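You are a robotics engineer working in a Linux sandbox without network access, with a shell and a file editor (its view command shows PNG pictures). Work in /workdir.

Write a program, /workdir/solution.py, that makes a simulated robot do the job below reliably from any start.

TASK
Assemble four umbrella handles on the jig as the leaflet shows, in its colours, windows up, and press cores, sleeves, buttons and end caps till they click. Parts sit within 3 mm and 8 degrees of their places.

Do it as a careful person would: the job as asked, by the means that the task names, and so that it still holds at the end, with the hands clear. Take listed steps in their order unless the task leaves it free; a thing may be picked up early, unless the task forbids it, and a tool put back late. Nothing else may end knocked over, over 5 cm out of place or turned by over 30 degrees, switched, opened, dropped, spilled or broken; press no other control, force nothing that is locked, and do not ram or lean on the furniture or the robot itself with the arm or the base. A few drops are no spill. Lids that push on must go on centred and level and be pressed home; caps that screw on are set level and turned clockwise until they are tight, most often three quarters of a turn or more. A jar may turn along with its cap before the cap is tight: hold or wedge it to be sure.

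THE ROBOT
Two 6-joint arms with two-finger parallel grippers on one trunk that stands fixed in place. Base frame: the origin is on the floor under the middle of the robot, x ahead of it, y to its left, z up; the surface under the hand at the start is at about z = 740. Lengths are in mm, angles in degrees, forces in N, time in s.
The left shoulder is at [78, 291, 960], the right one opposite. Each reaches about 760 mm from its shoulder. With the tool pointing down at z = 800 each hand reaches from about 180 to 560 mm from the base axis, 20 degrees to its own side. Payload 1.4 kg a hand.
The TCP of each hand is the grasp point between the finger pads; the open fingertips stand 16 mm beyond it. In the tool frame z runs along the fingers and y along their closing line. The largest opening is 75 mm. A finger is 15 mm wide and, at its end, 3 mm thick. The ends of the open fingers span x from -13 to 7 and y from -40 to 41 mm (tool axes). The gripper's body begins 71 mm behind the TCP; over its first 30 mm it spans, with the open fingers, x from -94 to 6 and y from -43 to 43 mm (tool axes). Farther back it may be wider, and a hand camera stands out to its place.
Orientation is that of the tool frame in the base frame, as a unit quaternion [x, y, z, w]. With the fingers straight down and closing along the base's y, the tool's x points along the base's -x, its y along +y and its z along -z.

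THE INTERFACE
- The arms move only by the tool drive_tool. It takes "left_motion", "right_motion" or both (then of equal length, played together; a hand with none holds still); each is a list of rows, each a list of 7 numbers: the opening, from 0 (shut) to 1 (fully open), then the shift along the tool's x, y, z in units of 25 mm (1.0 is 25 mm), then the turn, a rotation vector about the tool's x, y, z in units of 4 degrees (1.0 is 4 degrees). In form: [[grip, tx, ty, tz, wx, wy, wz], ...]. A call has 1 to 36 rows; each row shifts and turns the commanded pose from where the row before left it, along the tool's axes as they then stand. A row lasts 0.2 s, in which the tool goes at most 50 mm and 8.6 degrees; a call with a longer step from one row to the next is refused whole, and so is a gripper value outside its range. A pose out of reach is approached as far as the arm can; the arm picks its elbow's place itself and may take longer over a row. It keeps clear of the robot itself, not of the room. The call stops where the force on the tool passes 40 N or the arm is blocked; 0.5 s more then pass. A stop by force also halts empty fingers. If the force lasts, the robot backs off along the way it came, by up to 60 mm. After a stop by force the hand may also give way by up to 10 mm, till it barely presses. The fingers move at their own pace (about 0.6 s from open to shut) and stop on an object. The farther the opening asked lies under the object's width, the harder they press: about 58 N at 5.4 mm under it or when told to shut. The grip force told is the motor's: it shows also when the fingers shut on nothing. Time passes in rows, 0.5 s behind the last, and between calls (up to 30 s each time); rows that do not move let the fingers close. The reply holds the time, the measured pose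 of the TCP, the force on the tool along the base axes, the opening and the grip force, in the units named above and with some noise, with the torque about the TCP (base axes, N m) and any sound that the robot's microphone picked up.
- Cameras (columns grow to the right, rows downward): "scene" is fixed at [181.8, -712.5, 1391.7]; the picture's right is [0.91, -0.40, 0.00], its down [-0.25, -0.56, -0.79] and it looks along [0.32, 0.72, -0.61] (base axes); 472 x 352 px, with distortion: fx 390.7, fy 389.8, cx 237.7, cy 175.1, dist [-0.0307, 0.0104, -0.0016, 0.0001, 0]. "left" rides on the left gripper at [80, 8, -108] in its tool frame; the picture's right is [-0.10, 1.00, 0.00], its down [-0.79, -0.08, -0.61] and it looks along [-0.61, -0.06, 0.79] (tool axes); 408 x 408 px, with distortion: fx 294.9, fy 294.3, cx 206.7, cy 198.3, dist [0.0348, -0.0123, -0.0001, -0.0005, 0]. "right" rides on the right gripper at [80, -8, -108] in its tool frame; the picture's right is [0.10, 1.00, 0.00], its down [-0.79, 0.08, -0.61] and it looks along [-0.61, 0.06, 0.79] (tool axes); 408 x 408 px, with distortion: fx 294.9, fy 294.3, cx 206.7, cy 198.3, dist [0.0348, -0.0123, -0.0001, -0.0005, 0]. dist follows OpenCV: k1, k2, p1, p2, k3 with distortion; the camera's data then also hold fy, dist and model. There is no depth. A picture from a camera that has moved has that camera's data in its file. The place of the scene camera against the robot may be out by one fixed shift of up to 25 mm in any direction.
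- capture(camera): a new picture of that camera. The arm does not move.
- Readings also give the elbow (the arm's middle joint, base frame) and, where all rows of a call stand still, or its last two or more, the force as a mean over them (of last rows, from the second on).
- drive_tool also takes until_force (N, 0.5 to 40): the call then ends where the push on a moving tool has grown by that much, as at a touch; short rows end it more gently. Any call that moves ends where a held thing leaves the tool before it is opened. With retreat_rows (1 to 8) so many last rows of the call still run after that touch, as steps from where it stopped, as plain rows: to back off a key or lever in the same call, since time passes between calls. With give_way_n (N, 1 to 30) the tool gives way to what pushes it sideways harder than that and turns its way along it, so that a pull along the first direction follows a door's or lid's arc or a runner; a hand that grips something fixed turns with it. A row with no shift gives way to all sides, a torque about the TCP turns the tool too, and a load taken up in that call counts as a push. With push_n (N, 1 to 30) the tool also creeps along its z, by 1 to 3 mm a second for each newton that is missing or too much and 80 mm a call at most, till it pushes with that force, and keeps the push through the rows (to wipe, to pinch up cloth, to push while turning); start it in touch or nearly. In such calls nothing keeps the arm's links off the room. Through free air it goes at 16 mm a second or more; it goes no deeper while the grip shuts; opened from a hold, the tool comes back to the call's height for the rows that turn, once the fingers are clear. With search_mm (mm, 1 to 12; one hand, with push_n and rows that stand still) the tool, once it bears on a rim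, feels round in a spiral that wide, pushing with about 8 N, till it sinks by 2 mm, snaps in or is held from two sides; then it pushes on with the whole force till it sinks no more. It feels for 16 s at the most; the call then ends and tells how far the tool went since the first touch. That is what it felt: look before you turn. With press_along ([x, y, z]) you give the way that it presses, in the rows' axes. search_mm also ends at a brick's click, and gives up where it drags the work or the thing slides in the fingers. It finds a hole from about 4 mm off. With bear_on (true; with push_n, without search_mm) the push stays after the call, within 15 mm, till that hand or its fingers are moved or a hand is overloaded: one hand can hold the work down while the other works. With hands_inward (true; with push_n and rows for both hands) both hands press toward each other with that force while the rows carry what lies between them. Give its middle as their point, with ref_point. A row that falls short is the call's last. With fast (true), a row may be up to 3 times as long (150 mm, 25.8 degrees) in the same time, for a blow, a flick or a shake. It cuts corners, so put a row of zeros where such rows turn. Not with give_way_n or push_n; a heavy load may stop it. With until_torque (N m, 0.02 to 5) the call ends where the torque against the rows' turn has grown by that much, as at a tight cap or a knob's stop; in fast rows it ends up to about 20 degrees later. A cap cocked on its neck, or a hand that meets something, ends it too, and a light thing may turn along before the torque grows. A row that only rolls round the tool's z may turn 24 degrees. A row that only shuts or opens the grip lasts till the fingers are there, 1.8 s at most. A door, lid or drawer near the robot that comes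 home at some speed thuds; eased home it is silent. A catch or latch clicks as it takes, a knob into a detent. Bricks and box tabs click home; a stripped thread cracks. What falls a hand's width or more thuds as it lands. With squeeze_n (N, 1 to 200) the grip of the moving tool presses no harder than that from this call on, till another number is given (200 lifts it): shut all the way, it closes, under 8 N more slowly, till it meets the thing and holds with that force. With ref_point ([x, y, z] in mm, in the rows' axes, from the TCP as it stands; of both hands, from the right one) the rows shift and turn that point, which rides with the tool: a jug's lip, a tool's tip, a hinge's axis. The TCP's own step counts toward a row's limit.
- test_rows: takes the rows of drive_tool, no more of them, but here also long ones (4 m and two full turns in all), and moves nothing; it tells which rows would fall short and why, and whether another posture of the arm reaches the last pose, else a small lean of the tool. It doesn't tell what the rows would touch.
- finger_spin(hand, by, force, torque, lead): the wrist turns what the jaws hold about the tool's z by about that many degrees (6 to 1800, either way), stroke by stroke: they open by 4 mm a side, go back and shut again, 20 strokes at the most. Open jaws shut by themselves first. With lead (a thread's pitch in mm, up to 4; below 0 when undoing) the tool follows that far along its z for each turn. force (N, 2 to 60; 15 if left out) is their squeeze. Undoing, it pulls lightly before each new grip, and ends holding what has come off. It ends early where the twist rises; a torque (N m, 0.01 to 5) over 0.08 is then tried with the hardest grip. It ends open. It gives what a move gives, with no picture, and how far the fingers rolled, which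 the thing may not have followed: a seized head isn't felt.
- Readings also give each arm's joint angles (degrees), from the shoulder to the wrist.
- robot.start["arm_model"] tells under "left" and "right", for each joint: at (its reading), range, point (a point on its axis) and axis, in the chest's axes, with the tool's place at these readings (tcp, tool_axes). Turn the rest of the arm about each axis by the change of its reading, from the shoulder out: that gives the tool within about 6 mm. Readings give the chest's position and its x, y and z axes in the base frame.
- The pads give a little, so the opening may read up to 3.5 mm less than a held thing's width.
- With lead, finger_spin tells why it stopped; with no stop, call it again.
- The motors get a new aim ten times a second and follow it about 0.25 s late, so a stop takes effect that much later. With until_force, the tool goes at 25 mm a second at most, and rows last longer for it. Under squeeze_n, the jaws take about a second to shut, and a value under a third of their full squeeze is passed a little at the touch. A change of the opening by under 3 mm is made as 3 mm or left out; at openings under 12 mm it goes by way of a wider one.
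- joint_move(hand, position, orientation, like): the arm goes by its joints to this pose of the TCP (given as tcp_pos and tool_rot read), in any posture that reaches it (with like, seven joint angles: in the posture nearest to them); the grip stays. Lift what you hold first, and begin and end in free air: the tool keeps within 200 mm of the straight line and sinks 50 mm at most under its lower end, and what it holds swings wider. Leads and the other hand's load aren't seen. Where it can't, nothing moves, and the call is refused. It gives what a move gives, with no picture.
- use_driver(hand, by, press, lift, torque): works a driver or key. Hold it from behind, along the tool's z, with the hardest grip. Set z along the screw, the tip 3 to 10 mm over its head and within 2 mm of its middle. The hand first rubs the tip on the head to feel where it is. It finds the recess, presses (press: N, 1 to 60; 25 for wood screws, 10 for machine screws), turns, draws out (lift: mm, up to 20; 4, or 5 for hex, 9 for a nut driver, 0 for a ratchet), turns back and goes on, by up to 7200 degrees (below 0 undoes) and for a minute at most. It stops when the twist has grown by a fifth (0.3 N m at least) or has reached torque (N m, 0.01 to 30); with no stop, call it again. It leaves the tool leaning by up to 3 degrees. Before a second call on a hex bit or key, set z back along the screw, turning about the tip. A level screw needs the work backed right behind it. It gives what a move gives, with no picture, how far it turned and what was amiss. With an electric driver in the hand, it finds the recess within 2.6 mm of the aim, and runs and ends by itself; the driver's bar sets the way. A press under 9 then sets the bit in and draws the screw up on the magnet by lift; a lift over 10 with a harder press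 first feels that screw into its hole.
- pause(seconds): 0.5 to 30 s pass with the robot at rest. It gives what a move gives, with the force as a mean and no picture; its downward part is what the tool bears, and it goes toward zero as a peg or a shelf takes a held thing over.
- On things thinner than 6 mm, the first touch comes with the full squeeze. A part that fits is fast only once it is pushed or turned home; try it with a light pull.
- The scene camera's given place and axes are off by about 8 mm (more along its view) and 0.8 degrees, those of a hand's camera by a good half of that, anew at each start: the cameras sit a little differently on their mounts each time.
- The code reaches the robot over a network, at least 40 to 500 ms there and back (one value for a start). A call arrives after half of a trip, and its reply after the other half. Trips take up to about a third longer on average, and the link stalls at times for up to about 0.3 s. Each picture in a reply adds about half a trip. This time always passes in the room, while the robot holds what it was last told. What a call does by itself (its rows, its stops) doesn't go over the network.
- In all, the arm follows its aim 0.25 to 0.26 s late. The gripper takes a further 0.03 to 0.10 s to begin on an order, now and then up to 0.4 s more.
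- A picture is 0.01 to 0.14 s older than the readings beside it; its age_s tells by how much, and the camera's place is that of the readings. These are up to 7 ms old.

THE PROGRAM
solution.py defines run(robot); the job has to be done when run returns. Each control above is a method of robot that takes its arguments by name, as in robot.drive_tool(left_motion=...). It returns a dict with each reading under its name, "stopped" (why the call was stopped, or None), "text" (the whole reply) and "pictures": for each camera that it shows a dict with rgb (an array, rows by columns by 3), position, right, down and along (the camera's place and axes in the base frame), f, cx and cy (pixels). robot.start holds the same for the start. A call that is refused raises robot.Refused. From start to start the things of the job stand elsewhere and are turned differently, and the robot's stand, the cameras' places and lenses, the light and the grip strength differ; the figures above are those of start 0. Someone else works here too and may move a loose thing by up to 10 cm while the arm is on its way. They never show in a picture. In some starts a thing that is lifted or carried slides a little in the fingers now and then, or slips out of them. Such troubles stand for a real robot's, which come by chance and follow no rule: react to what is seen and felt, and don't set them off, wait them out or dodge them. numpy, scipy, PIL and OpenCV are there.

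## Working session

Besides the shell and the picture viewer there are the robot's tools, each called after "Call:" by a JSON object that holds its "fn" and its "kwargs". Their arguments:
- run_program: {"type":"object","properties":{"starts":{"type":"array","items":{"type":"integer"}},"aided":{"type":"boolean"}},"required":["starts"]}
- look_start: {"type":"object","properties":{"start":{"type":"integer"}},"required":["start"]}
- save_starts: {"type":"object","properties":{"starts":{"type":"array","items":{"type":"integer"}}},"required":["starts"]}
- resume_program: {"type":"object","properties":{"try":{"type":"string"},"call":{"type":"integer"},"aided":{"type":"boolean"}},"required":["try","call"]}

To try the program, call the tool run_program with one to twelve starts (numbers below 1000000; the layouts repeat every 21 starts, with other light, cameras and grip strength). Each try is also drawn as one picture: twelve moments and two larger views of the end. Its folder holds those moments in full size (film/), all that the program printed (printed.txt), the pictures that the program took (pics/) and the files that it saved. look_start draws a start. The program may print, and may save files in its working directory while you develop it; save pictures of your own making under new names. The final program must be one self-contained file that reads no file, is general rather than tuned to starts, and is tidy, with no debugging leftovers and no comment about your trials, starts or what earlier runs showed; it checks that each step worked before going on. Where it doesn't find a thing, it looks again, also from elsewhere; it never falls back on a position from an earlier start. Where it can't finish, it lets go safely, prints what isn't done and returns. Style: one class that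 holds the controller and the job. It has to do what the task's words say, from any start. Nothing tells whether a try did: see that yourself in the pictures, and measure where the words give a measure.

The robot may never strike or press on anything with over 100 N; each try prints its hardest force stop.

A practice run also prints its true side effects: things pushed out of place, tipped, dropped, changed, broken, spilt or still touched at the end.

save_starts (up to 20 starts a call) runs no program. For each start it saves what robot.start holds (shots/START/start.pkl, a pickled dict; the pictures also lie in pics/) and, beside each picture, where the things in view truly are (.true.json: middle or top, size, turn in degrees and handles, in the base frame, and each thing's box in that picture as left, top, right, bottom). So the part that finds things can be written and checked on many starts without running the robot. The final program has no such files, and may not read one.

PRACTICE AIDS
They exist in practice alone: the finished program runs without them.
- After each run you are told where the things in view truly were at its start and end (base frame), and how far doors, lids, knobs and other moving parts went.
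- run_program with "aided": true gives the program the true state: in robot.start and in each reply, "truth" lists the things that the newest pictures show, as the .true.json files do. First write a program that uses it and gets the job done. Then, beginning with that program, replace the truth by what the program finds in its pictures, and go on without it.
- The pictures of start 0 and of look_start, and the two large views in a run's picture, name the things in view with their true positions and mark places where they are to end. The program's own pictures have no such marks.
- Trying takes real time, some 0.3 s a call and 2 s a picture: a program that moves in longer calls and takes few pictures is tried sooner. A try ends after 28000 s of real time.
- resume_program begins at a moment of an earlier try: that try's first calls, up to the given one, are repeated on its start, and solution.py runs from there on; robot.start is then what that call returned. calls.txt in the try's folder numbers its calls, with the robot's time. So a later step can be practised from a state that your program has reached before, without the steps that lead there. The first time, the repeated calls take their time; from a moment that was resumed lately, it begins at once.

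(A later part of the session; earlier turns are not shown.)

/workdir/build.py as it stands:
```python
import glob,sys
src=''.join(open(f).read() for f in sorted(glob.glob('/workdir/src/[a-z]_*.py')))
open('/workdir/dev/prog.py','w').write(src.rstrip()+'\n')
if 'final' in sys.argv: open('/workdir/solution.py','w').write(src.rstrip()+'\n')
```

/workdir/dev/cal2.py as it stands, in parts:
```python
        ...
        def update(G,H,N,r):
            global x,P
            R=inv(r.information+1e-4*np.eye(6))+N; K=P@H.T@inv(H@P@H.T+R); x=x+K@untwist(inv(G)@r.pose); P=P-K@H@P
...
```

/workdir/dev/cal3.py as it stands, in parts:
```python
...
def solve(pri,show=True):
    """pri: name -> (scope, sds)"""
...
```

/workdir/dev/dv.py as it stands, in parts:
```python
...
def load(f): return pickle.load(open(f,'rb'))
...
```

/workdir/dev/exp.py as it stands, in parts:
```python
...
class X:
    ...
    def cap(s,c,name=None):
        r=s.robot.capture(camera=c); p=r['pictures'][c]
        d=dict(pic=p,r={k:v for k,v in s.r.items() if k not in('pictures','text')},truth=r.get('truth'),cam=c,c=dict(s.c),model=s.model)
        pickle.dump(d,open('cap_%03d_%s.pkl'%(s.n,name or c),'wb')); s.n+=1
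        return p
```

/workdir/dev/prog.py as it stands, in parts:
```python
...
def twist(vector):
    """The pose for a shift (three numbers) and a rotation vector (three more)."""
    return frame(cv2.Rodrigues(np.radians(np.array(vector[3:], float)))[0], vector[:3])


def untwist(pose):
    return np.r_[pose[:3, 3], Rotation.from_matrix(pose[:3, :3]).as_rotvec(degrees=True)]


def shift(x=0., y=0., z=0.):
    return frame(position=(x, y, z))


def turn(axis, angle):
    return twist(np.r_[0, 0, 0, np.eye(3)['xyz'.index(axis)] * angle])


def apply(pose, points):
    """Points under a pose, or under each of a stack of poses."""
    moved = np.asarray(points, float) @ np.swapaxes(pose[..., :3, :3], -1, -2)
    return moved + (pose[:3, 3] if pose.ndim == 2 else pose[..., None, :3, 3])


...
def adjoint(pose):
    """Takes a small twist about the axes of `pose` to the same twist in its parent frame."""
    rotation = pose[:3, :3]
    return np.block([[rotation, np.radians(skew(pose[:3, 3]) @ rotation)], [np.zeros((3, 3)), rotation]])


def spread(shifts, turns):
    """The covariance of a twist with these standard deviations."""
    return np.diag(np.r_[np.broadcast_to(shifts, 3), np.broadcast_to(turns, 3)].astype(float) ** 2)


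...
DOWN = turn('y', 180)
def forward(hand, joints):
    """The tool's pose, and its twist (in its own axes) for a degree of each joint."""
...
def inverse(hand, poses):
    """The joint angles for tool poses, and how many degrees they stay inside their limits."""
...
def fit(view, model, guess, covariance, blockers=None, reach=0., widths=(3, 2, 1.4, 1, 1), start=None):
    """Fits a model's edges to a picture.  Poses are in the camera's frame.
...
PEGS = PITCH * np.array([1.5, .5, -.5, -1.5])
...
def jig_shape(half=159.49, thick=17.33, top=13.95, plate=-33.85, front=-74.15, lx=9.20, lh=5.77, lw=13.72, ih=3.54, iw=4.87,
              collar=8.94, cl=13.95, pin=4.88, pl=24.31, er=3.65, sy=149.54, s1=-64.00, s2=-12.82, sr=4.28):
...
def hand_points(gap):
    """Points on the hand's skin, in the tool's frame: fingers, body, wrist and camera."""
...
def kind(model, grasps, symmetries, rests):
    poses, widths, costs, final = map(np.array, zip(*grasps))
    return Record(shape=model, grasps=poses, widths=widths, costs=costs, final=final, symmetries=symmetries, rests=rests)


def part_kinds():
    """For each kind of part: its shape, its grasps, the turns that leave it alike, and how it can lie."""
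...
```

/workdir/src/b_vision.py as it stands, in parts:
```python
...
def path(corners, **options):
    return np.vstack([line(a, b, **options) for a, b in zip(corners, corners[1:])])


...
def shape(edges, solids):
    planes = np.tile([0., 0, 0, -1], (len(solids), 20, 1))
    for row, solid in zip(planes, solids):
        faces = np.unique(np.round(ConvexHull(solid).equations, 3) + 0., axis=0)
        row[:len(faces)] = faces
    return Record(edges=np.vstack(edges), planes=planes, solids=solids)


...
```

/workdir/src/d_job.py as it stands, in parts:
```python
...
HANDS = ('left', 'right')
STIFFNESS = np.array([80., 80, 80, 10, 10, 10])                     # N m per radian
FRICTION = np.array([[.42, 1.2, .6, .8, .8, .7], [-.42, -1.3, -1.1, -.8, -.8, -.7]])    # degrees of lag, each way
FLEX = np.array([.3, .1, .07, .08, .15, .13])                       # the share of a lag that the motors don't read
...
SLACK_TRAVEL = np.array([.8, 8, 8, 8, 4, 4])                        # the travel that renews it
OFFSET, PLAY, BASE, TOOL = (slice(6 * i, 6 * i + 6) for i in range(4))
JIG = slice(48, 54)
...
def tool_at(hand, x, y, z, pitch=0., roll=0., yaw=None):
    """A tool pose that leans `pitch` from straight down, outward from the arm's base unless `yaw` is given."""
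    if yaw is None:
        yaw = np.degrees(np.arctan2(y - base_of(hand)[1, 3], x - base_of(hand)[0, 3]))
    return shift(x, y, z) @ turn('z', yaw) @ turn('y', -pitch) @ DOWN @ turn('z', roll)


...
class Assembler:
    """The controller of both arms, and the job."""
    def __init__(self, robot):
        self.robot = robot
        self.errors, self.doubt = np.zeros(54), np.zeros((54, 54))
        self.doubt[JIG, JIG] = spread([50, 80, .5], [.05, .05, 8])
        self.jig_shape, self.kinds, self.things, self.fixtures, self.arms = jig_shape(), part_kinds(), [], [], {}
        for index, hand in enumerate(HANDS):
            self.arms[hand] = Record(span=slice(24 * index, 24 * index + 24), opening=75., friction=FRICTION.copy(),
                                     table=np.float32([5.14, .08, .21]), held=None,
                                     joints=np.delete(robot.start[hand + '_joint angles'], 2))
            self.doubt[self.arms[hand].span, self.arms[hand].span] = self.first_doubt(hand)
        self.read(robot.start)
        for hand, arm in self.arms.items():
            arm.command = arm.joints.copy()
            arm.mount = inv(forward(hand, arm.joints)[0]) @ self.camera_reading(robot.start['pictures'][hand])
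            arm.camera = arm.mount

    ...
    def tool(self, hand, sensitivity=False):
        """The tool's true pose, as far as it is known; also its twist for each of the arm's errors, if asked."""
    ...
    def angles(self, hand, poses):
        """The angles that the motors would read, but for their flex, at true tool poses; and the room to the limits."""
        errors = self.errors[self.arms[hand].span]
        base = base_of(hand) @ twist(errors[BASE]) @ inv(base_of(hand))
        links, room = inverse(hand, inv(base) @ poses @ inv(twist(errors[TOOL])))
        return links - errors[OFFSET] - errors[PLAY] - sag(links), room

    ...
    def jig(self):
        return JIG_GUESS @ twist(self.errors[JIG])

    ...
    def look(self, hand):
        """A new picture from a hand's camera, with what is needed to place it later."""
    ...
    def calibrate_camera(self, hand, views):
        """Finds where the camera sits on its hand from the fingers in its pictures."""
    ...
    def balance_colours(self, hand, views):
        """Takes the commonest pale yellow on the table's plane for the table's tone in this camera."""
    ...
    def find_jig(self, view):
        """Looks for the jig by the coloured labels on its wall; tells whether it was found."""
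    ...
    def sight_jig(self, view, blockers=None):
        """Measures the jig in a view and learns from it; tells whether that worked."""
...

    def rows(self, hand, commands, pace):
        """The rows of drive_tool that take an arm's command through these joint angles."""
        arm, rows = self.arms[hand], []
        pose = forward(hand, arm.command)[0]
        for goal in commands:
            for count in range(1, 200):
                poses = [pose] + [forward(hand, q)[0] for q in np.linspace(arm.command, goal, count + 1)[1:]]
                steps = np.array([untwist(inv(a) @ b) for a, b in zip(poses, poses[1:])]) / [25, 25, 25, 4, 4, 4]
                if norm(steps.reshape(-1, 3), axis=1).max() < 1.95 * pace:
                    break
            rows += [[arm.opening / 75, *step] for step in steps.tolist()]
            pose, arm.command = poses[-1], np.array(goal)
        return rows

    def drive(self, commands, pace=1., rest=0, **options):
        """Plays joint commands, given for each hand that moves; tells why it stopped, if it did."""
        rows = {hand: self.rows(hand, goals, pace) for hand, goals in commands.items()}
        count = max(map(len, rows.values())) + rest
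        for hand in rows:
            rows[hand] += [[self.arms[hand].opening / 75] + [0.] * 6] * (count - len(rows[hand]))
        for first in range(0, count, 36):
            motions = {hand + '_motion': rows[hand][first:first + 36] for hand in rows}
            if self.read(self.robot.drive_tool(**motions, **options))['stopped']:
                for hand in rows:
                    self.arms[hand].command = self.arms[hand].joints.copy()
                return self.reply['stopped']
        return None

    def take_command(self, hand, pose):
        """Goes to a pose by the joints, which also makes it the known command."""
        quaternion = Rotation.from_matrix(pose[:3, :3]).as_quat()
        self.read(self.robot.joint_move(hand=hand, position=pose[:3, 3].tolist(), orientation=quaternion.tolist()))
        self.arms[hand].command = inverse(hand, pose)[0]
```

```bash
cd /workdir && cat dev/dv.py dev/replay.py dev/show.py && ls runs runs/006_start0 shots/0 start0/pics && cat shots/0/pics/*left*.true.json | head -80
```

```text
import os; os.environ["OPENBLAS_NUM_THREADS"]="1"
import sys,pickle,glob,inspect,time
from prog import *
cv2.setNumThreads(1)
np.set_printoptions(precision=2,suppress=True,linewidth=200)
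def load(f): return pickle.load(open(f,'rb'))
def campose(p): return frame(Rotation.from_matrix(np.c_[p['right'],p['down'],p['along']]).as_matrix(),p['position'])
NOM={'right':twist([80.37,-8.28,-107.76,-30.58,-27.75,81.13]),'left':twist([78.79,7.66,-107.94,-28.45,-31.37,91.8])}
def draw(v,items,s=2,gamma=True,crop=None,size=None):
    im=v.lens['rgb'][:,:,::-1]
    if gamma: im=(255*(im/255.)**.6).astype(np.uint8)
    im=cv2.resize(np.ascontiguousarray(im),None,fx=s,fy=s,interpolation=cv2.INTER_CUBIC)
    for it in items:
        T,m=it[:2]; col=it[2] if len(it)>2 else (0,255,0)
        e=visible(v,T,m,it[3] if len(it)>3 else None)[0]
        for u in project(v.lens,apply(T,e[:,:3])): cv2.circle(im,tuple(np.round(((u+.5)*s-.5)*16).astype(int)),11,col,-1,cv2.LINE_AA,4)
    if size:
        c=project(v.lens,items[0][0][:3,3]) if crop is None else np.array(crop)
        im=cv2.getRectSubPix(im,(size,size),tuple(map(float,c*s)))
    return np.ascontiguousarray(im[::-1,::-1])
def grid(ims,cols):
    H=max(i.shape[0] for i in ims);W=max(i.shape[1] for i in ims);o=np.zeros((H*((len(ims)+cols-1)//cols),W*cols,3),np.uint8)
    for k,i in enumerate(ims): o[k//cols*H:k//cols*H+i.shape[0],k%cols*W:k%cols*W+i.shape[1]]=i
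    return o
def label(im,t): cv2.putText(im,t,(3,13),0,.45,(0,0,0),3); cv2.putText(im,t,(3,13),0,.45,(0,255,255),1); return im
def shapefit(items,build,fixed=(),widths=(2,1.5,1,1,1),sd=1.,par=None):
    """items: dict(v,T,T0,cov,[blk]); optimises poses T and the keyword parameters of build"""
    p0={k:v.default for k,v in inspect.signature(build).parameters.items()}; p0.update(par or {}); par=dict(p0); names=[k for k in par if k not in fixed]; N=len(names)
    for w in widths:
        m=build(**par); ms=[build(**{**par,k:par[k]+1e-3}) for k in names]
        H=np.eye(N)/sd**2; g=np.array([p0[k]-par[k] for k in names])/sd**2; back=[]; allr=[]
        for d in items:
            v,T=d['v'],d['T']; e,ix=visible(v,T,m,d.get('blk'))
            if len(e)<8: continue
            u,n,Jp=outline(v,T,e); r,q=match(v,u,n,w); Js=[]
            for m2 in ms:
                if len(m2.edges)!=len(m.edges): Js.append(0*r); continue
                de=(m2.edges-m.edges)[ix]/1e-3; dirn=(e[:,:3]-m.edges[ix,:3])/np.where(e[:,6:7]==0,1,e[:,6:7])
                Js.append((Jp[:,:3]*(de[:,:3]+dirn*de[:,6:7])).sum(1))
            Js=np.stack(Js,1); ww=e[:,7]*q/(1+(2*r/w)**2)/(.7*w)**2; I=inv(d['cov'])
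            A=Jp.T@(Jp*ww[:,None])+I; B=Jp.T@(Js*ww[:,None]); b=Jp.T@(ww*r)+I@untwist(inv(T)@d['T0'])
            H+=Js.T@(Js*ww[:,None])-B.T@inv(A)@B; g+=Js.T@(ww*r)-B.T@inv(A)@b; back.append((d,A,B,b)); allr.append(np.c_[ix,r,q])
            d['Q']=e[:,7]@(q*np.exp(-.5*(r/.8)**2))/e[:,7].sum()
        s=np.linalg.solve(H,g)
        for k,x in zip(names,s): par[k]+=x
        for d,A,B,b in back: d['T']=d['T']@twist(np.linalg.solve(A,b-B@s))
    print(', '.join('%s=%.2f'%(k,par[k]) for k in par)); print('  sd',np.sqrt(np.diag(inv(H)))); print('  Q',np.array([d.get('Q',0) for d in items]))
    return par,np.vstack(allr)
import sys;sys.path.insert(0,'/workdir/dev')
from dv import *
JP={2:(520,120),4:(520,20),9:(470,70),12:(520,20),15:(520,120),17:(520,20),19:(520,120),7:(470,70),0:(520,70)}
def alltruth(D):
    T=[]
    for d in D:
        for t in d['truth'] or []:
            if not any(t['name']==o['name'] and norm(np.subtract(t['centre'],o['centre']))<4 for o in T): T.append(t)
    return T
class Fake:
    def __init__(s,start): s.start=start
    def capture(s,camera): return dict(pictures={camera:s.d['pic']})
def replay(s,run='011',cls=Assembler):
    D=[dict(load(f),f=f) for f in sorted(glob.glob(f'/workdir/runs/{run}_start{s}/cap*'))]
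    A=cls(Fake(load(f'/workdir/runs/{run}_start{s}/start.pkl')))
    for d in D:
        A.robot.d=d; a=A.arms[d['h']]; a.command=d['c']; a.gap=d['gap']; d['v']=A.look(d['h'])
    for h in HANDS: A.calibrate_camera(h,[d['v'] for d in D if d['h']==h][:6])
    return A,D
if __name__=='__main__':
  out={}
  for s in (2,4,7,9,12,15,17,19):
    A,D=replay(s); Q=[]
    for h in HANDS:
        Dh=[d for d in D if d['h']==h]; v=Dh[5]['v'] if h=='left' else [d for d in Dh if 'jig' in d['f']][1]['v']
        A.note_joints(h,v.joints); A.place_view(v); G,H=A.expect_jig(v)
        st=[inv(v.pose)@shift(*JP[s],PEG_HEIGHT)@twist([dx,dy,dz,0,0,a]) for dx in(-15,15) for dy in(-15,15) for dz in(-8,8) for a in(-4,0,4)]
        r=max((fit(v,A.jig_shape,G,H@A.doubt@H.T*2,reach=25,widths=(5,4,3,2,1.4,1),start=T) for T in st),key=lambda r:r.quality*r.support**.3); A.learn(v,r); Q.append(r.quality)
        for d in Dh:
            A.note_joints(h,d['v'].joints); A.place_view(d['v']); A.last=None; ok=A.sight_jig(d['v'])
            if A.last: Q.append(A.last.quality)
        A.note_joints(h,v.joints+50)
    print(s,untwist(A.jig),' '.join('%.2f'%q for q in Q))
    for d in D: A.place_view(d['v'])
    out[s]=(A.errors,A.doubt,{h:A.arms[h].camera for h in HANDS})
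  pickle.dump(out,open('/workdir/dev/est011.pkl','wb'))
import sys,cv2,numpy as np,pickle
# usage: show.py out scale cols rot(0/1) files[:crop]
out=sys.argv[1]; s=float(sys.argv[2]); cols=int(sys.argv[3]); rot=int(sys.argv[4])
ims=[]
for f in sys.argv[5:]:
    crop=None
    if ':' in f:
        f,c=f.split(':'); crop=[int(v) for v in c.split(',')]
    im=cv2.imread(f) if not f.endswith('pkl') else pickle.load(open(f,'rb'))['pic']['rgb'][:,:,::-1]
    if crop: im=im[crop[1]:crop[3],crop[0]:crop[2]]
    if rot&1: im=im[::-1,::-1]
    if rot&2: im=(255*(im/255.)**0.55).astype(np.uint8)
    im=cv2.resize(np.ascontiguousarray(im),None,fx=s,fy=s,interpolation=cv2.INTER_CUBIC)
    cv2.putText(im,f.split('/')[-1][:-4],(3,14),0,0.5,(0,255,255),1)
    ims.append(im)
H=max(i.shape[0] for i in ims);W=max(i.shape[1] for i in ims)
rows=(len(ims)+cols-1)//cols
o=np.zeros((H*rows,W*cols,3),np.uint8)
for k,i in enumerate(ims): o[k//cols*H:k//cols*H+i.shape[0],k%cols*W:k%cols*W+i.shape[1]]=i
cv2.imwrite(out,o)
runs:
002_start1
003_start0
004_start0
005_start0
006_start0
007_start0
008_start0
008_start21
008_start42
010_start0
011_start12
011_start15
011_start17
011_start19
011_start2
011_start4
011_start7
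011_start9

runs/006_start0:
calls.txt
cap_000_catch.pkl
cap_001_catch.pkl
cap_002_catch.pkl
cap_003_catch.pkl
cap_004_catch.pkl
cap_005_catch.pkl
cap_006_catch.pkl
cap_007_core.pkl
cap_008_core.pkl
cap_009_core.pkl
cap_010_core.pkl
cap_011_core.pkl
cap_012_core.pkl
cap_013_core.pkl
cap_014_red.pkl
cap_015_red.pkl
cap_016_white.pkl
cap_017_white.pkl
cap_018_rack.pkl
cap_019_rack.pkl
cap_020_peg.pkl
cap_021_peg.pkl
cap_022_peg.pkl
cap_023_sleeve.pkl
cap_024_sleeve.pkl
cap_025_sleeve.pkl
cap_026_sleeve.pkl
cap_027_sleeve.pkl
cap_028_cap.pkl
cap_029_cap.pkl
cap_030_cap.pkl
cap_031_cap.pkl
cap_032_peg.pkl
cap_033_peg.pkl
cap_034_peg.pkl
cap_035_peg.pkl
film
film.png
pics
printed.txt
solution.py

shots/0:
pics
start.pkl

start0/pics:
000_left.json
000_left.png
000_right.json
000_right.png
000_scene.json
000_scene.png
{"time_s": 0.0, "things": [{"name": "beige catch", "centre": [616.0, 19.0, 753.0], "size": [17.0, 23.0, 26.0], "yaw": 52.0, "tilt": 0, "foot_top_z": [740.0, 766.0], "box": [142, 264, 154, 282]}, {"name": "beige catch", "centre": [355.0, -44.0, 753.0], "size": [17.0, 23.0, 26.0], "yaw": -135.0, "tilt": 0, "foot_top_z": [740.0, 766.0], "box": [38, 133, 60, 155]}, {"name": "beige catch", "centre": [635.0, -330.0, 753.0], "size": [17.0, 23.0, 26.0], "yaw": -26.0, "tilt": 0, "foot_top_z": [740.0, 766.0]}, {"name": "beige catch", "centre": [497.0, 8.0, 761.0], "size": [17.0, 23.0, 26.0], "yaw": 150.0, "tilt": 0, "foot_top_z": [748.0, 774.0]}, {"name": "sprung core", "centre": [351.0, -144.0, 767.0], "size": [34.0, 34.0, 54.0], "yaw": 177.0, "tilt": 90, "foot_top_z": [750.0, 784.0]}, {"name": "sprung core", "centre": [348.0, -206.0, 767.0], "size": [34.0, 34.0, 54.0], "yaw": 177.0, "tilt": 90, "foot_top_z": [750.0, 784.0]}, {"name": "sprung core", "centre": [345.0, -268.0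, 767.0], "size": [34.0, 34.0, 54.0], "yaw": 177.0, "tilt": 90, "foot_top_z": [750.0, 784.0]}, {"name": "sprung core", "centre": [341.0, -330.0, 767.0], "size": [34.0, 34.0, 54.0], "yaw": 177.0, "tilt": 90, "foot_top_z": [750.0, 784.0]}, {"name": "black grip sleeve", "centre": [336.0, 396.0, 770.0], "size": [40.0, 39.0, 84.0], "yaw": 167.0, "tilt": 90, "foot_top_z": [750.0, 790.0], "box": [395, 79, 419, 137]}, {"name": "blue grip sleeve", "centre": [363.0, 517.0, 770.0], "size": [40.0, 39.0, 84.0], "yaw": 167.0, "tilt": 90, "foot_top_z": [750.0, 790.0]}, {"name": "pink grip sleeve", "centre": [349.0, 456.0, 770.0], "size": [40.0, 39.0, 84.0], "yaw": 167.0, "tilt": 90, "foot_top_z": [750.0, 790.0]}, {"name": "teal grip sleeve", "centre": [322.0, 335.0, 770.0], "size": [40.0, 39.0, 84.0], "yaw": 167.0, "tilt": 90, "foot_top_z": [750.0, 790.0], "box": [341, 38, 416, 132]}, {"name": "red button", "centre": [415.0, -322.0, 744.0], "size": [17.0, 12.0, 8.0], "yaw": -58.0, "tilt": 180, "foot_top_z": [740.0, 749.0]}, {"name": "white button", "centre": [357.0, -4.0, 744.0], "size": [17.0, 12.0, 8.0], "yaw": 171.0, "tilt": 0, "foot_top_z": [740.0, 749.0], "box": [79, 131, 91, 145]}, {"name": "black button", "centre": [412.0, -166.0, 744.0], "size": [17.0, 12.0, 8.0], "yaw": 124.0, "tilt": 0, "foot_top_z": [740.0, 749.0]}, {"name": "yellow button", "centre": [431.0, 58.0, 744.0], "size": [17.0, 12.0, 8.0], "yaw": -56.0, "tilt": 0, "foot_top_z": [740.0, 749.0], "box": [140, 175, 153, 189]}]}
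```

View /workdir/start0/pics/000_scene.png

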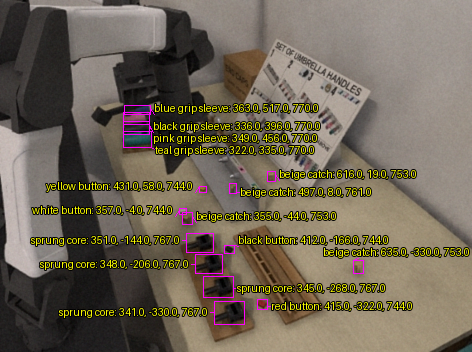

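```bash
cd /workdir && R=runs/006_start0; python dev/show.py tmp/a.png 1 4 3 $R/cap_002_catch.pkl $R/cap_005_catch.pkl $R/cap_009_core.pkl $R/cap_012_core.pkl $R/cap_015_red.pkl $R/cap_021_peg.pkl $R/cap_024_sleeve.pkl $R/cap_026_sleeve.pkl $R/cap_028_cap.pkl $R/cap_030_cap.pkl $R/cap_033_peg.pkl $R/cap_018_rack.pkl; ls runs/005_start0 runs/004_start0 runs/003_start0 runs/007_start0
```

```text
runs/003_start0:
calls.txt
film
film.png
pics
printed.txt
solution.py

runs/004_start0:
calls.txt
film
film.png
pics
printed.txt
solution.py

runs/005_start0:
calls.txt
cap_000_right.pkl
cap_001_right.pkl
cap_002_right.pkl
cap_003_right.pkl
cap_004_left.pkl
cap_005_left.pkl
cap_006_left.pkl
cap_007_left.pkl
cap_008_left.pkl
film
film.png
pics
printed.txt
solution.py

runs/007_start0:
calls.txt
film
film.png
log.pkl
pics
printed.txt
solution.py
```

View /workdir/tmp/a.png

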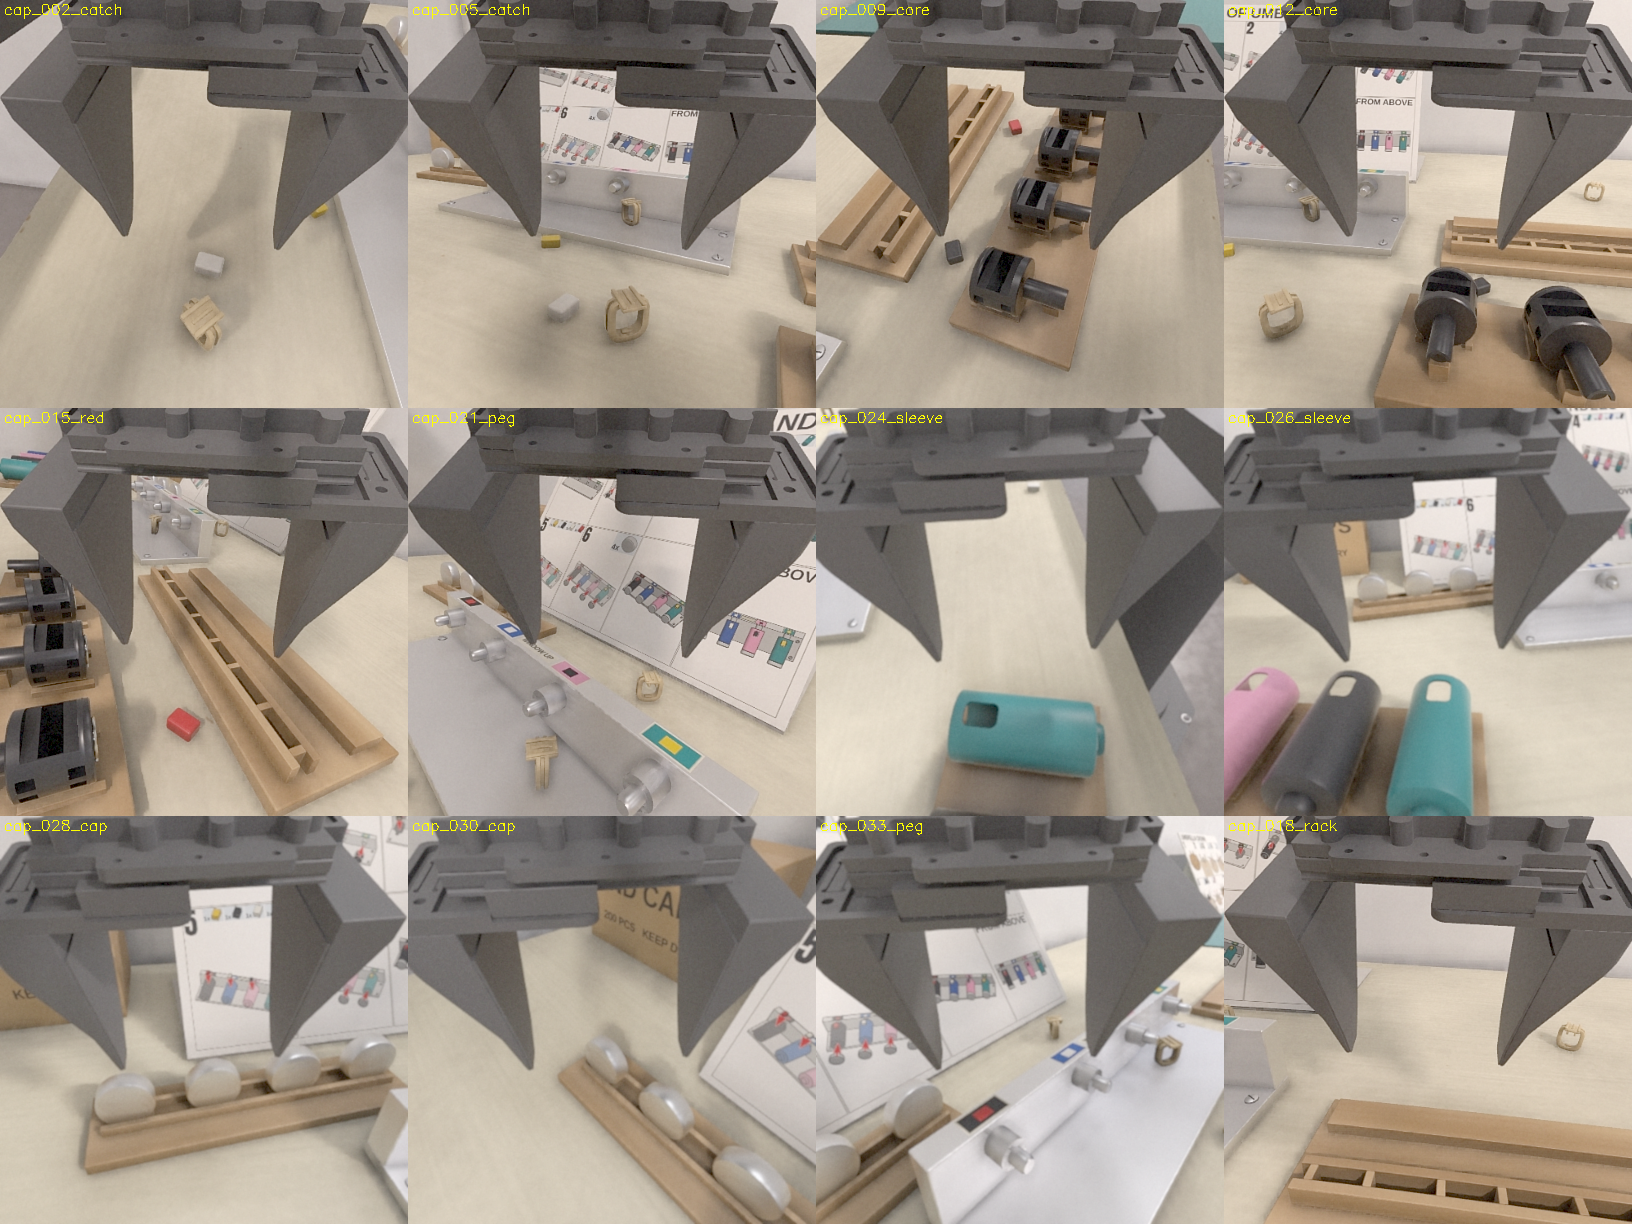

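```bash
cd /workdir && cat > src/e_move.py <<'EOF'

    def links(self, hand):
        arm = self.arms[hand]
        return arm.joints - FLEX * (arm.command - arm.joints)

    def strain(self, hand, joints, force):
        """How far the commands have to lead the joints for the tool to push with a force (base axes)."""
        pose, jacobian = forward(hand, joints)
        return np.degrees(np.degrees(jacobian[:3].T @ pose[:3, :3].T @ force) / 1000 / STIFFNESS)

    def steer(self, hand, goals, pace=1., force=(0, 0, 0), share=1., rest=1, **options):
        """Takes the links through joint angles: each command leads by the friction of the way its joint goes."""
        arm, start = self.arms[hand], self.links(hand)
        now, lead, way, commands = start, arm.command - start - arm.strain, np.zeros(6), []
        for goal in goals:
            moves = np.abs(goal - now) > .02
            way = np.where(moves, np.sign(goal - now), way)
            friction = arm.friction.mean(0) + share * way * (arm.friction[0] - arm.friction.mean(0))
            fresh = np.where(moves, (1 + FLEX) * friction, lead)
            arm.strain = (1 + FLEX) * self.strain(hand, goal, force)
            if pace < .5 and np.abs(fresh - lead).max() > .4:
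                commands.append((now + .85 * fresh + .15 * lead + arm.strain, 1.))
            now, lead = np.where(moves, goal, now), fresh
            commands.append((now + lead + arm.strain, pace))
        stop = self.drive({hand: commands}, rest, **options)
        if not stop and not np.any(force):
            lag, moved = arm.command - arm.joints, way * (self.links(hand) - start) > .1
            seen = np.where(way > 0, arm.friction[0], arm.friction[1])
            stuck = (way != 0) & (way * (lag - seen) > 0)
            change = np.where((moved & (pace < .5)) | stuck, lag - seen, 0) * np.where(stuck, 1, .6)
            arm.friction += change * np.where(way * [[1], [-1]] > 0, 1, .3)
            arm.friction = np.clip(arm.friction, FRICTION - .7, FRICTION + .7)
        return stop

    def route(self, hand, poses, step=12.):
        """The joint angles along straight lines from where the tool is through these poses."""
        points = [self.tool(hand)]
        for goal in poses:
            start = points[-1]
            way = untwist(inv(start) @ goal)
            count = int(max(norm(way[:3]), 3 * norm(way[3:])) / step) + 1
            points += [start @ twist(way * (i + 1) / count) for i in range(count)]
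        goals, room = self.angles(hand, np.array(points[1:]))
        if room.min() < -8:
            raise RuntimeError('a pose is out of reach')
        return goals

    def move(self, hand, poses, pace=1., **options):
        """Moves the tool along straight lines through free air."""
        if self.steer(hand, self.route(hand, poses, max(45 * pace, 6)), pace, share=.9 if pace < .5 else .6, **options):
            raise RuntimeError('the arm met something on its way')

    def lowest(self, hand, pose):
        arm = self.arms[hand]
        points = [hand_points(arm.gap)] + ([apply(arm.grip, solid) for solid in arm.held.kind.shape.solids] if arm.held else [])
        return apply(pose, np.vstack(points))[:, 2].min()

    def travel(self, hand, goal):
        """Goes to a pose over the top of everything on the table."""
        start = self.tool(hand)
        up, over = (shift(z=max(0, SAFE_HEIGHT - self.lowest(hand, pose))) @ pose for pose in (start, goal))
        ends = self.angles(hand, np.array([up, over]))[0]
        count = int(np.abs(ends[1] - ends[0]).max() / 7) + 1
        poses = []
        for part in np.arange(1, count) / count:
            pose = up @ inv(forward(hand, ends[0])[0]) @ forward(hand, ends[0] + part * (ends[1] - ends[0]))[0]
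            pose[2, 3] = up[2, 3] + part * (over[2, 3] - up[2, 3])
            poses.append(pose)
        poses = [up] * (up[2, 3] > start[2, 3] + 3) + poses + [over] + [goal] * (over[2, 3] > goal[2, 3])
        self.move(hand, poses)

    def settle(self, hand, goal, tolerance, point=np.eye(4), tries=6):
        """Brings a frame that rides with the tool to a goal, moving only the joints that help; gives the miss."""
        arm, tolerance = self.arms[hand], np.array(tolerance, float)
        for attempt in range(tries + 1):
            miss = untwist(inv(self.tool(hand) @ point) @ goal) / tolerance
            if norm(miss) < 1 or attempt == tries:
                return norm(miss)
            jacobian = adjoint(inv(point)) @ forward(hand, arm.joints)[1] / tolerance[:, None]
            loaded = np.sign(arm.command - arm.joints - arm.friction.mean(0))
            options = []
            for chosen in np.array(list(product((0, 1), repeat=6))[1:]):
                slopes = jacobian * chosen
                step = np.linalg.solve(slopes.T @ slopes + .05 * np.eye(6), slopes.T @ miss)
                scatter = SCATTER * np.where(np.sign(step) == loaded, 1, 1.6)
                options.append((norm(miss - slopes @ step) ** 2 + norm(slopes * scatter) ** 2, step))
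            self.steer(hand, [self.links(hand) + min(options, key=lambda option: option[0])[1]], .3)

    def set_fingers(self, hand, opening, **options):
        self.arms[hand].opening = opening
        self.drive({hand: []}, 1, **options)
        return self.arms[hand].gap
EOF
python - <<'EOF'
import re
p='/workdir/src/d_job.py'; s=open(p).read()
s=s.replace('''    def rows(self, hand, commands, pace):
        """The rows of drive_tool that take an arm's command through these joint angles."""''','''    def rows(self, hand, commands):
        """The rows of drive_tool that take an arm's command through (joint angles, pace) pairs."""''')
s=s.replace("for goal in commands:\n            for count","for goal, pace in commands:\n            for count")
s=s.replace("def drive(self, commands, pace=1., rest=0, **options):","def drive(self, commands, rest=0, **options):")
s=s.replace("self.rows(hand, goals, pace)","self.rows(hand, goals)")
s=s.replace("self.arms[hand].command = self.arms[hand].joints.copy()\n","self.arms[hand].command, self.arms[hand].strain = self.arms[hand].joints.copy(), np.zeros(6)\n")
s=s.replace("held=None,","held=None, grip=None, strain=np.zeros(6),")
s=s.replace("OFFSET, PLAY, BASE","SCATTER = np.array([.05, .12, .12, .08, .08, .08])                  # by how much a small step misses\nSAFE_HEIGHT = 830.\nOFFSET, PLAY, BASE")
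open(p,'w').write(s)
EOF
cat > dev/ex.py <<'EOF'
import sys;sys.path.insert(0,'/workdir/dev')
from dv import *
S={'left':1,'right':-1}
def polar(h,r,az,z,p,roll=0): return tool_at(h,60+r*np.cos(np.radians(az)),S[h]*(300+r*np.sin(np.radians(az))),z,p,roll*S[h])
class Proxy:
    """counts calls, keeps truth"""
    def __init__(s,r): s.r=r; s.n=0; s.start=r.start; s.Refused=r.Refused; s.truth=r.start.get('truth') or []; s.all=list(s.truth)
    def __getattr__(s,k):
        f=getattr(s.r,k)
        def g(**a):
            s.n+=1; r=f(**a)
            if k=='capture' and r.get('truth'):
                s.truth=r['truth']
                for t in s.truth: s.all=[o for o in s.all if not(o['name']==t['name'] and norm(np.subtract(t['centre'],o['centre']))<10)]+[t]
            if k!='capture':
                tx=r['text']
                ex=[l for l in tx.split('\n') if not l.startswith(('time_s','left_','right_','chest','truth'))]
                if r['stopped'] or any(w in tx.lower() for w in('sound','click','thud','short','crack')): print('   [%d] REPLY'%s.n,r['stopped'],ex)
            return r
        return g
class X(Assembler):
    def __init__(s,robot):
        Assembler.__init__(s,Proxy(robot)); s.npic=0; s.log=[]
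    def read(s,r):
        Assembler.read(s,r)
        if hasattr(s,'log'): s.log.append(dict(n=s.robot.n,t=r['time_s'],**{h:(a.command.copy(),a.joints.copy(),a.friction.copy(),r[h+'_force']) for h,a in s.arms.items()}))
        return r
    def snap(s,h,name,view=None):
        v=view or s.look(h); a=s.arms[h]
        pickle.dump(dict(pic=v.lens,h=h,gap=a.gap,c=a.command,q=a.joints,truth=s.robot.truth,pose=v.pose,camera=a.camera,jig=s.jig,grip=a.grip,table=a.table,n=s.robot.n),open('cap_%03d_%s.pkl'%(s.npic,name),'wb')); s.npic+=1
        return v
    def save(s,name):
        d={k:v for k,v in s.__dict__.items() if k not in('robot','reply','last','log')}; d['_all']=s.robot.all; d['_n']=s.robot.n
        pickle.dump(d,open('state_%s.pkl'%name,'wb')); pickle.dump(s.log,open('log.pkl','wb')); print('STATE',name,'call',s.robot.n,'t',s.reply['time_s'])
    @classmethod
    def restore(cls,robot,f):
        s=cls.__new__(cls); d=load(f); s.robot=Proxy(robot); s.robot.all=d.pop('_all'); s.robot.n=d.pop('_n'); s.__dict__.update(d); s.log=[]; s.reply={'time_s':0}
        s.jig_shape=jig_shape(); K=part_kinds()
        for k in K: s.kinds[k].__dict__.update(K[k].__dict__)
        return s
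    def setup(s):
        for h in HANDS: s.take_command(h,polar(h,270,0,980,0))
        V={h:[] for h in HANDS}
        for k,(r,az,z,p) in enumerate([(230,-28,930,-12),(230,15,930,-12),(370,20,940,0),(470,0,950,18),(370,-22,940,0)]):
            s.drive({h:[(inverse(h,polar(h,r,az,z,p))[0],1)] for h in HANDS},1)
            for h in HANDS: V[h].append(s.look(h))
        s.drive({h:[(inverse(h,polar(h,260,25,950,0))[0],1)] for h in HANDS},1)
        for h in HANDS:
            s.calibrate_camera(h,V[h]); s.balance_colours(h,V[h]); ok=False
            for x,y,z,p,yaw in [(400,-10,900,-10,None),(470,-40,850,20,None),(450,50,860,25,0),(380,20,840,25,0),(500,20,900,20,None)]:
                if h=='left': y=140-y
                s.travel(h,tool_at(h,x,y,z,p,yaw=yaw)); v=s.look(h)
                r=s.sight_jig(v) if ok else s.find_jig(v); ok|=r; print(h,'jig',r,'%.2f'%(s.last.quality if s.last else 0),untwist(s.jig))
            s.park(h)
    def park(s,h): s.travel(h,polar(h,260,25,950,0))
    def true_thing(s,name,key=lambda t:0):
        t=min((t for t in s.robot.all if t['name'].endswith(name)),key=key); k=name.split()[-1]
        T=shift(*t['centre'])@turn('z',t['yaw']+(180 if k in('core','sleeve') else 0))
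        return Record(kind=s.kinds[k],name=name,pose=T,doubt=spread([6,6,3],[1.5,1.5,4]))
    def locate(s,th,v,reach=None):
        G=inv(v.pose)@th.pose; cov=th.doubt+spread(.7,.3)
        r=fit(v,th.kind.shape,G,cov,reach=min(30,2.5*np.sqrt(cov[0,0]+cov[1,1])*295/G[2,3]),widths=(4,3,2,1.4,1,1))
        d=untwist(inv(G)@r.pose); th.pose=v.pose@r.pose; th.doubt=inv(inv(cov)+r.information/4)
        print('  locate',th.name,'Q %.2f'%r.quality,d,'->',th.pose[:3,3],'sd',np.sqrt(np.diag(th.doubt))); return r
    def inhand(s,h,v,cov):
        a=s.arms[h]; G=inv(a.camera)@a.grip; r=fit(v,a.held.kind.shape,G,cov,reach=6,widths=(3,2,1.4,1,1))
        print('  inhand Q %.2f'%r.quality,untwist(inv(G)@r.pose),'sd',np.sqrt(np.diag(inv(inv(cov)+r.information)))); a.grip=a.camera@r.pose; return r
    def held_planes(s,h):
        a=s.arms[h]; return a.held.kind.shape.planes@inv(a.grip)@a.camera if a.held else None
    def pick(s,h,th,g,width,back=45,**k):
        a=s.arms[h]; a.opening=min(75,width+16)
        s.travel(h,shift(z=back+35)@th.pose@g@shift(z=-15)); s.locate(th,s.snap(h,'far'))
        s.move(h,[shift(z=back)@th.pose@g],.45); s.locate(th,s.snap(h,'near'))
        s.move(h,[shift(z=back/2)@th.pose@g],.3); s.locate(th,s.snap(h,'nearer'))
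        s.move(h,[th.pose@g],.2)
        print('  miss',untwist(inv(s.tool(h)@inv(g))@th.pose),'settle %.2f'%s.settle(h,th.pose,[1.5,.8,1.2,2,2,2],inv(g)))
        s.locate(th,s.snap(h,'at'))
        print('  gap',s.set_fingers(h,0,**k),s.reply[h+'_grasp_force'])
        a.held=th; a.grip=inv(s.tool(h))@th.pose; a.grip[1,3]=0
        s.inhand(h,s.snap(h,'shut'),spread(1,2))
        s.move(h,[shift(z=45)@s.tool(h)],.3); s.inhand(h,s.snap(h,'lifted'),spread(1,2)); print('  grip',untwist(g@a.grip),a.gap)
    def rel(s,h,T=None): return untwist(inv(s.jig if T is None else T)@s.tool(h)@s.arms[h].grip)
    def tr(s,name):
        p=s.jig[:3,3]; return [(t['centre'],t['yaw'],t['tilt']) for t in s.robot.truth if t['name'].endswith(name) and abs(t['centre'][0]-p[0]+50)<90 and abs(t['centre'][1]-p[1])<170]
EOF
cat > solution.py <<'EOF'
import sys;sys.path.insert(0,'/workdir/dev')
from ex import *
def run(robot):
    s=X(robot); s.setup(); s.save('setup')
    h='right'; a=s.arms[h]
    th=s.true_thing('core',lambda t:-t['centre'][1])
    g=shift(8)@turn('y',-22)@DOWN@shift(3.5,0,-7)
    s.pick(h,th,g,34)
    P=s.jig@shift(y=PEGS[3]); at=lambda x:s.jig@shift(x,PEGS[3])
    s.travel(h,shift(z=30)@at(-80)@inv(a.grip))
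    for T in (at(-72),at(-60)):
        s.move(h,[T@inv(a.grip)],.25)
        v=s.snap(h,'pre'); s.inhand(h,v,spread(.5,1)); print('jig',s.sight_jig(v,s.held_planes(h)),s.last.quality,s.rel(h,at(0)),s.tr('core'))
    print('settle',s.settle(h,at(-56),[2,.4,.4,2,1.5,1.5],a.grip),s.rel(h,at(0)))
    v=s.snap(h,'pre'); s.inhand(h,v,spread(.5,1)); print('jig',s.sight_jig(v,s.held_planes(h)),s.last.quality,s.rel(h,at(0)),s.tr('core'))
    print('settle',s.settle(h,at(-55),[2,.4,.4,2,1.5,1.5],a.grip),s.rel(h,at(0)))
    s.save('pre')
    for x,f in [(-51,0),(-48,1),(-45,1),(-42,1),(-40,2),(-39,5),(-38,10),(-38,15),(-38,20),(-38,25)]:
        st=s.steer(h,s.route(h,[at(x)@inv(a.grip)],3),.1,force=np.array([f,0,0.]))
        v=s.snap(h,'in'); print(x,f,st,s.rel(h,at(0)),s.reply[h+'_force'],s.tr('core'))
        if st: break
    s.steer(h,[s.links(h)],.3); s.set_fingers(h,52); a.held=None
    s.snap(h,'open'); print(s.tr('core'))
    s.move(h,[shift(z=50)@s.tool(h)],.3); s.snap(h,'after'); print(s.tr('core')); s.save('end')
EOF
python build.py && python -c "
import sys;sys.path.insert(0,'dev')
import ex"
```

```text
(no output)
```

Call:
{"fn": "run_program", "kwargs": {"starts": [0,4,12], "aided": true}}

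```text
start 0: the program crashed; ended at 15 s after 18 calls; force stops 0; side effects: none; picture: runs/012_start0/film.png
truly, at the start (base frame, mm): beige catch middle [616.0, 19.0, 753.0], turned 52.0 degrees; beige catch middle [355.0, -44.0, 753.0], turned -135.0 degrees; beige catch middle [635.0, -330.0, 753.0], turned -26.0 degrees; beige catch middle [497.0, 8.0, 761.0], turned 150.0 degrees; sprung core middle [351.0, -144.0, 767.0], turned 177.0 degrees; sprung core middle [348.0, -206.0, 767.0], turned 177.0 degrees; sprung core middle [345.0, -268.0, 767.0], turned 177.0 degrees; sprung core middle [341.0, -330.0, 767.0], turned 177.0 degrees; black grip sleeve middle [336.0, 396.0, 770.0], turned 167.0 degrees; blue grip sleeve middle [363.0, 517.0, 770.0], turned 167.0 degrees; pink grip sleeve middle [349.0, 456.0, 770.0], turned 167.0 degrees; teal grip sleeve middle [322.0, 335.0, 770.0], turned 167.0 degrees; red button middle [415.0, -322.0, 744.0], turned -58.0 degrees; white button middle [357.0, -4.0, 744.0], turned 171.0 degrees; black button middle [412.0, -166.0, 744.0], turned 124.0 degrees; yellow button middle [431.0, 58.0, 744.0], turned -56.0 degrees
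truly, at the end (base frame, mm): beige catch middle [616.0, 19.0, 753.0], turned 52.0 degrees; beige catch middle [355.0, -44.0, 753.0], turned -135.0 degrees; beige catch middle [635.0, -330.0, 753.0], turned -26.0 degrees; beige catch middle [497.0, 8.0, 761.0], turned 150.0 degrees; sprung core middle [351.0, -144.0, 767.0], turned 177.0 degrees; sprung core middle [348.0, -206.0, 767.0], turned 177.0 degrees; sprung core middle [345.0, -268.0, 767.0], turned 177.0 degrees; sprung core middle [341.0, -330.0, 767.0], turned 177.0 degrees; red button middle [415.0, -322.0, 744.0], turned -58.0 degrees; white button middle [357.0, -4.0, 744.0], turned 171.0 degrees; black button middle [412.0, -166.0, 744.0], turned 124.0 degrees; yellow button middle [431.0, 58.0, 744.0], turned -56.0 degrees; end cap middle [591.0, 263.0, 770.0], turned -142.0 degrees; end cap middle [585.0, 325.0, 770.0], turned -142.0 degrees; core holder middle [347.0, -237.0, 750.0], turned -93.0 degrees; ring holder middle [477.0, -258.0, 751.0], turned -90.0 degrees
Traceback (most recent call last):
  File "solution.py", line 4, in run
    s=X(robot); s.setup(); s.save('setup')
                ~~~~~~~^^
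  File "/workdir/dev/ex.py", line 52, in setup
    s.travel(h,tool_at(h,x,y,z,p,yaw=yaw)); v=s.look(h)
    ~~~~~~~~^^^^^^^^^^^^^^^^^^^^^^^^^^^^^^
  File "/workdir/dev/prog.py", line 852, in travel
    poses = [up] * (up[2, 3] > start[2, 3] + 3) + poses + [over] + [goal] * (over[2, 3] > goal[2, 3])
            ~~~~~^~~~~~~~~~~~~~~~~~~~~~~~~~~~~~
TypeError: can't multiply sequence by non-int of type 'numpy.bool'

start 4: the program crashed; ended at 16 s after 18 calls; force stops 0; side effects: none; picture: runs/012_start4/film.png
truly, at the start (base frame, mm): beige catch middle [548.0, -164.0, 753.0], turned 136.0 degrees; beige catch middle [387.0, 60.0, 753.0], turned 89.0 degrees; beige catch middle [381.0, 100.0, 753.0], turned -85.0 degrees; beige catch middle [417.0, -142.0, 753.0], turned -119.0 degrees; sprung core middle [319.0, -155.0, 767.0], turned 175.0 degrees; sprung core middle [314.0, -217.0, 767.0], turned 175.0 degrees; sprung core middle [309.0, -278.0, 767.0], turned 175.0 degrees; sprung core middle [304.0, -340.0, 767.0], turned 175.0 degrees; black grip sleeve middle [344.0, 269.0, 770.0], turned -165.0 degrees; blue grip sleeve middle [312.0, 389.0, 770.0], turned -165.0 degrees; pink grip sleeve middle [328.0, 329.0, 770.0], turned -165.0 degrees; teal grip sleeve middle [360.0, 209.0, 770.0], turned -165.0 degrees; red button middle [525.0, -363.0, 746.0], turned -176.0 degrees; white button middle [288.0, -401.0, 744.0], turned 178.0 degrees; black button middle [512.0, -63.0, 752.0], turned -27.0 degrees; yellow button middle [460.0, -263.0, 754.0], turned 58.0 degrees
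truly, at the end (base frame, mm): beige catch middle [548.0, -164.0, 753.0], turned 136.0 degrees; beige catch middle [387.0, 60.0, 753.0], turned 89.0 degrees; beige catch middle [381.0, 100.0, 753.0], turned -85.0 degrees; beige catch middle [417.0, -142.0, 753.0], turned -119.0 degrees; sprung core middle [319.0, -155.0, 767.0], turned 175.0 degrees; sprung core middle [314.0, -217.0, 767.0], turned 175.0 degrees; sprung core middle [309.0, -278.0, 767.0], turned 175.0 degrees; sprung core middle [304.0, -340.0, 767.0], turned 175.0 degrees; black grip sleeve middle [344.0, 269.0, 770.0], turned -165.0 degrees; blue grip sleeve middle [312.0, 389.0, 770.0], turned -165.0 degrees; pink grip sleeve middle [328.0, 329.0, 770.0], turned -165.0 degrees; teal grip sleeve middle [360.0, 209.0, 770.0], turned -165.0 degrees; red button middle [525.0, -363.0, 746.0], turned -176.0 degrees; white button middle [288.0, -401.0, 744.0], turned 178.0 degrees; yellow button middle [460.0, -263.0, 754.0], turned 58.0 degrees; end cap middle [509.0, 287.0, 770.0], turned -150.0 degrees
Traceback (most recent call last):
  File "solution.py", line 4, in run
    s=X(robot); s.setup(); s.save('setup')
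                ~~~~~~~^^
  File "/workdir/dev/ex.py", line 52, in setup
    s.travel(h,tool_at(h,x,y,z,p,yaw=yaw)); v=s.look(h)
    ~~~~~~~~^^^^^^^^^^^^^^^^^^^^^^^^^^^^^^
  File "/workdir/dev/prog.py", line 852, in travel
    poses = [up] * (up[2, 3] > start[2, 3] + 3) + poses + [over] + [goal] * (over[2, 3] > goal[2, 3])
            ~~~~~^~~~~~~~~~~~~~~~~~~~~~~~~~~~~~
TypeError: can't multiply sequence by non-int of type 'numpy.bool'

start 12: the program crashed; ended at 16 s after 18 calls; force stops 0; side effects: none; picture: runs/012_start12/film.png
truly, at the start (base frame, mm): beige catch middle [575.0, -197.0, 753.0], turned 142.0 degrees; beige catch middle [366.0, -456.0, 753.0], turned 2.0 degrees; beige catch middle [589.0, -323.0, 753.0], turned -167.0 degrees; beige catch middle [574.0, -435.0, 753.0], turned 30.0 degrees; sprung core middle [337.0, -95.0, 767.0], turned -173.0 degrees; sprung core middle [344.0, -157.0, 767.0], turned -173.0 degrees; sprung core middle [352.0, -218.0, 767.0], turned -173.0 degrees; sprung core middle [359.0, -280.0, 767.0], turned -173.0 degrees; black grip sleeve middle [343.0, 300.0, 770.0], turned 175.0 degrees; blue grip sleeve middle [353.0, 423.0, 770.0], turned 175.0 degrees; pink grip sleeve middle [348.0, 361.0, 770.0], turned 175.0 degrees; teal grip sleeve middle [337.0, 238.0, 770.0], turned 175.0 degrees; red button middle [299.0, -426.0, 744.0], turned 81.0 degrees; white button middle [251.0, -173.0, 744.0], turned 39.0 degrees; black button middle [487.0, -34.0, 752.0], turned 4.0 degrees; yellow button middle [261.0, -232.0, 744.0], turned -96.0 degrees
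truly, at the end (base frame, mm): beige catch middle [575.0, -197.0, 753.0], turned 142.0 degrees; beige catch middle [366.0, -456.0, 753.0], turned 2.0 degrees; beige catch middle [589.0, -323.0, 753.0], turned -167.0 degrees; beige catch middle [574.0, -435.0, 753.0], turned 30.0 degrees; sprung core middle [337.0, -95.0, 767.0], turned -173.0 degrees; sprung core middle [344.0, -157.0, 767.0], turned -173.0 degrees; sprung core middle [352.0, -218.0, 767.0], turned -173.0 degrees; sprung core middle [359.0, -280.0, 767.0], turned -173.0 degrees; black grip sleeve middle [343.0, 300.0, 770.0], turned 175.0 degrees; blue grip sleeve middle [353.0, 423.0, 770.0], turned 175.0 degrees; pink grip sleeve middle [348.0, 361.0, 770.0], turned 175.0 degrees; teal grip sleeve middle [337.0, 238.0, 770.0], turned 175.0 degrees; red button middle [299.0, -426.0, 744.0], turned 81.0 degrees; white button middle [251.0, -173.0, 744.0], turned 39.0 degrees; black button middle [487.0, -34.0, 752.0], turned 4.0 degrees; yellow button middle [261.0, -232.0, 744.0], turned -96.0 degrees
Traceback (most recent call last):
  File "solution.py", line 4, in run
    s=X(robot); s.setup(); s.save('setup')
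                ~~~~~~~^^
  File "/workdir/dev/ex.py", line 52, in setup
    s.travel(h,tool_at(h,x,y,z,p,yaw=yaw)); v=s.look(h)
    ~~~~~~~~^^^^^^^^^^^^^^^^^^^^^^^^^^^^^^
  File "/workdir/dev/prog.py", line 852, in travel
    poses = [up] * (up[2, 3] > start[2, 3] + 3) + poses + [over] + [goal] * (over[2, 3] > goal[2, 3])
            ~~~~~^~~~~~~~~~~~~~~~~~~~~~~~~~~~~~
TypeError: can't multiply sequence by non-int of type 'numpy.bool'
```

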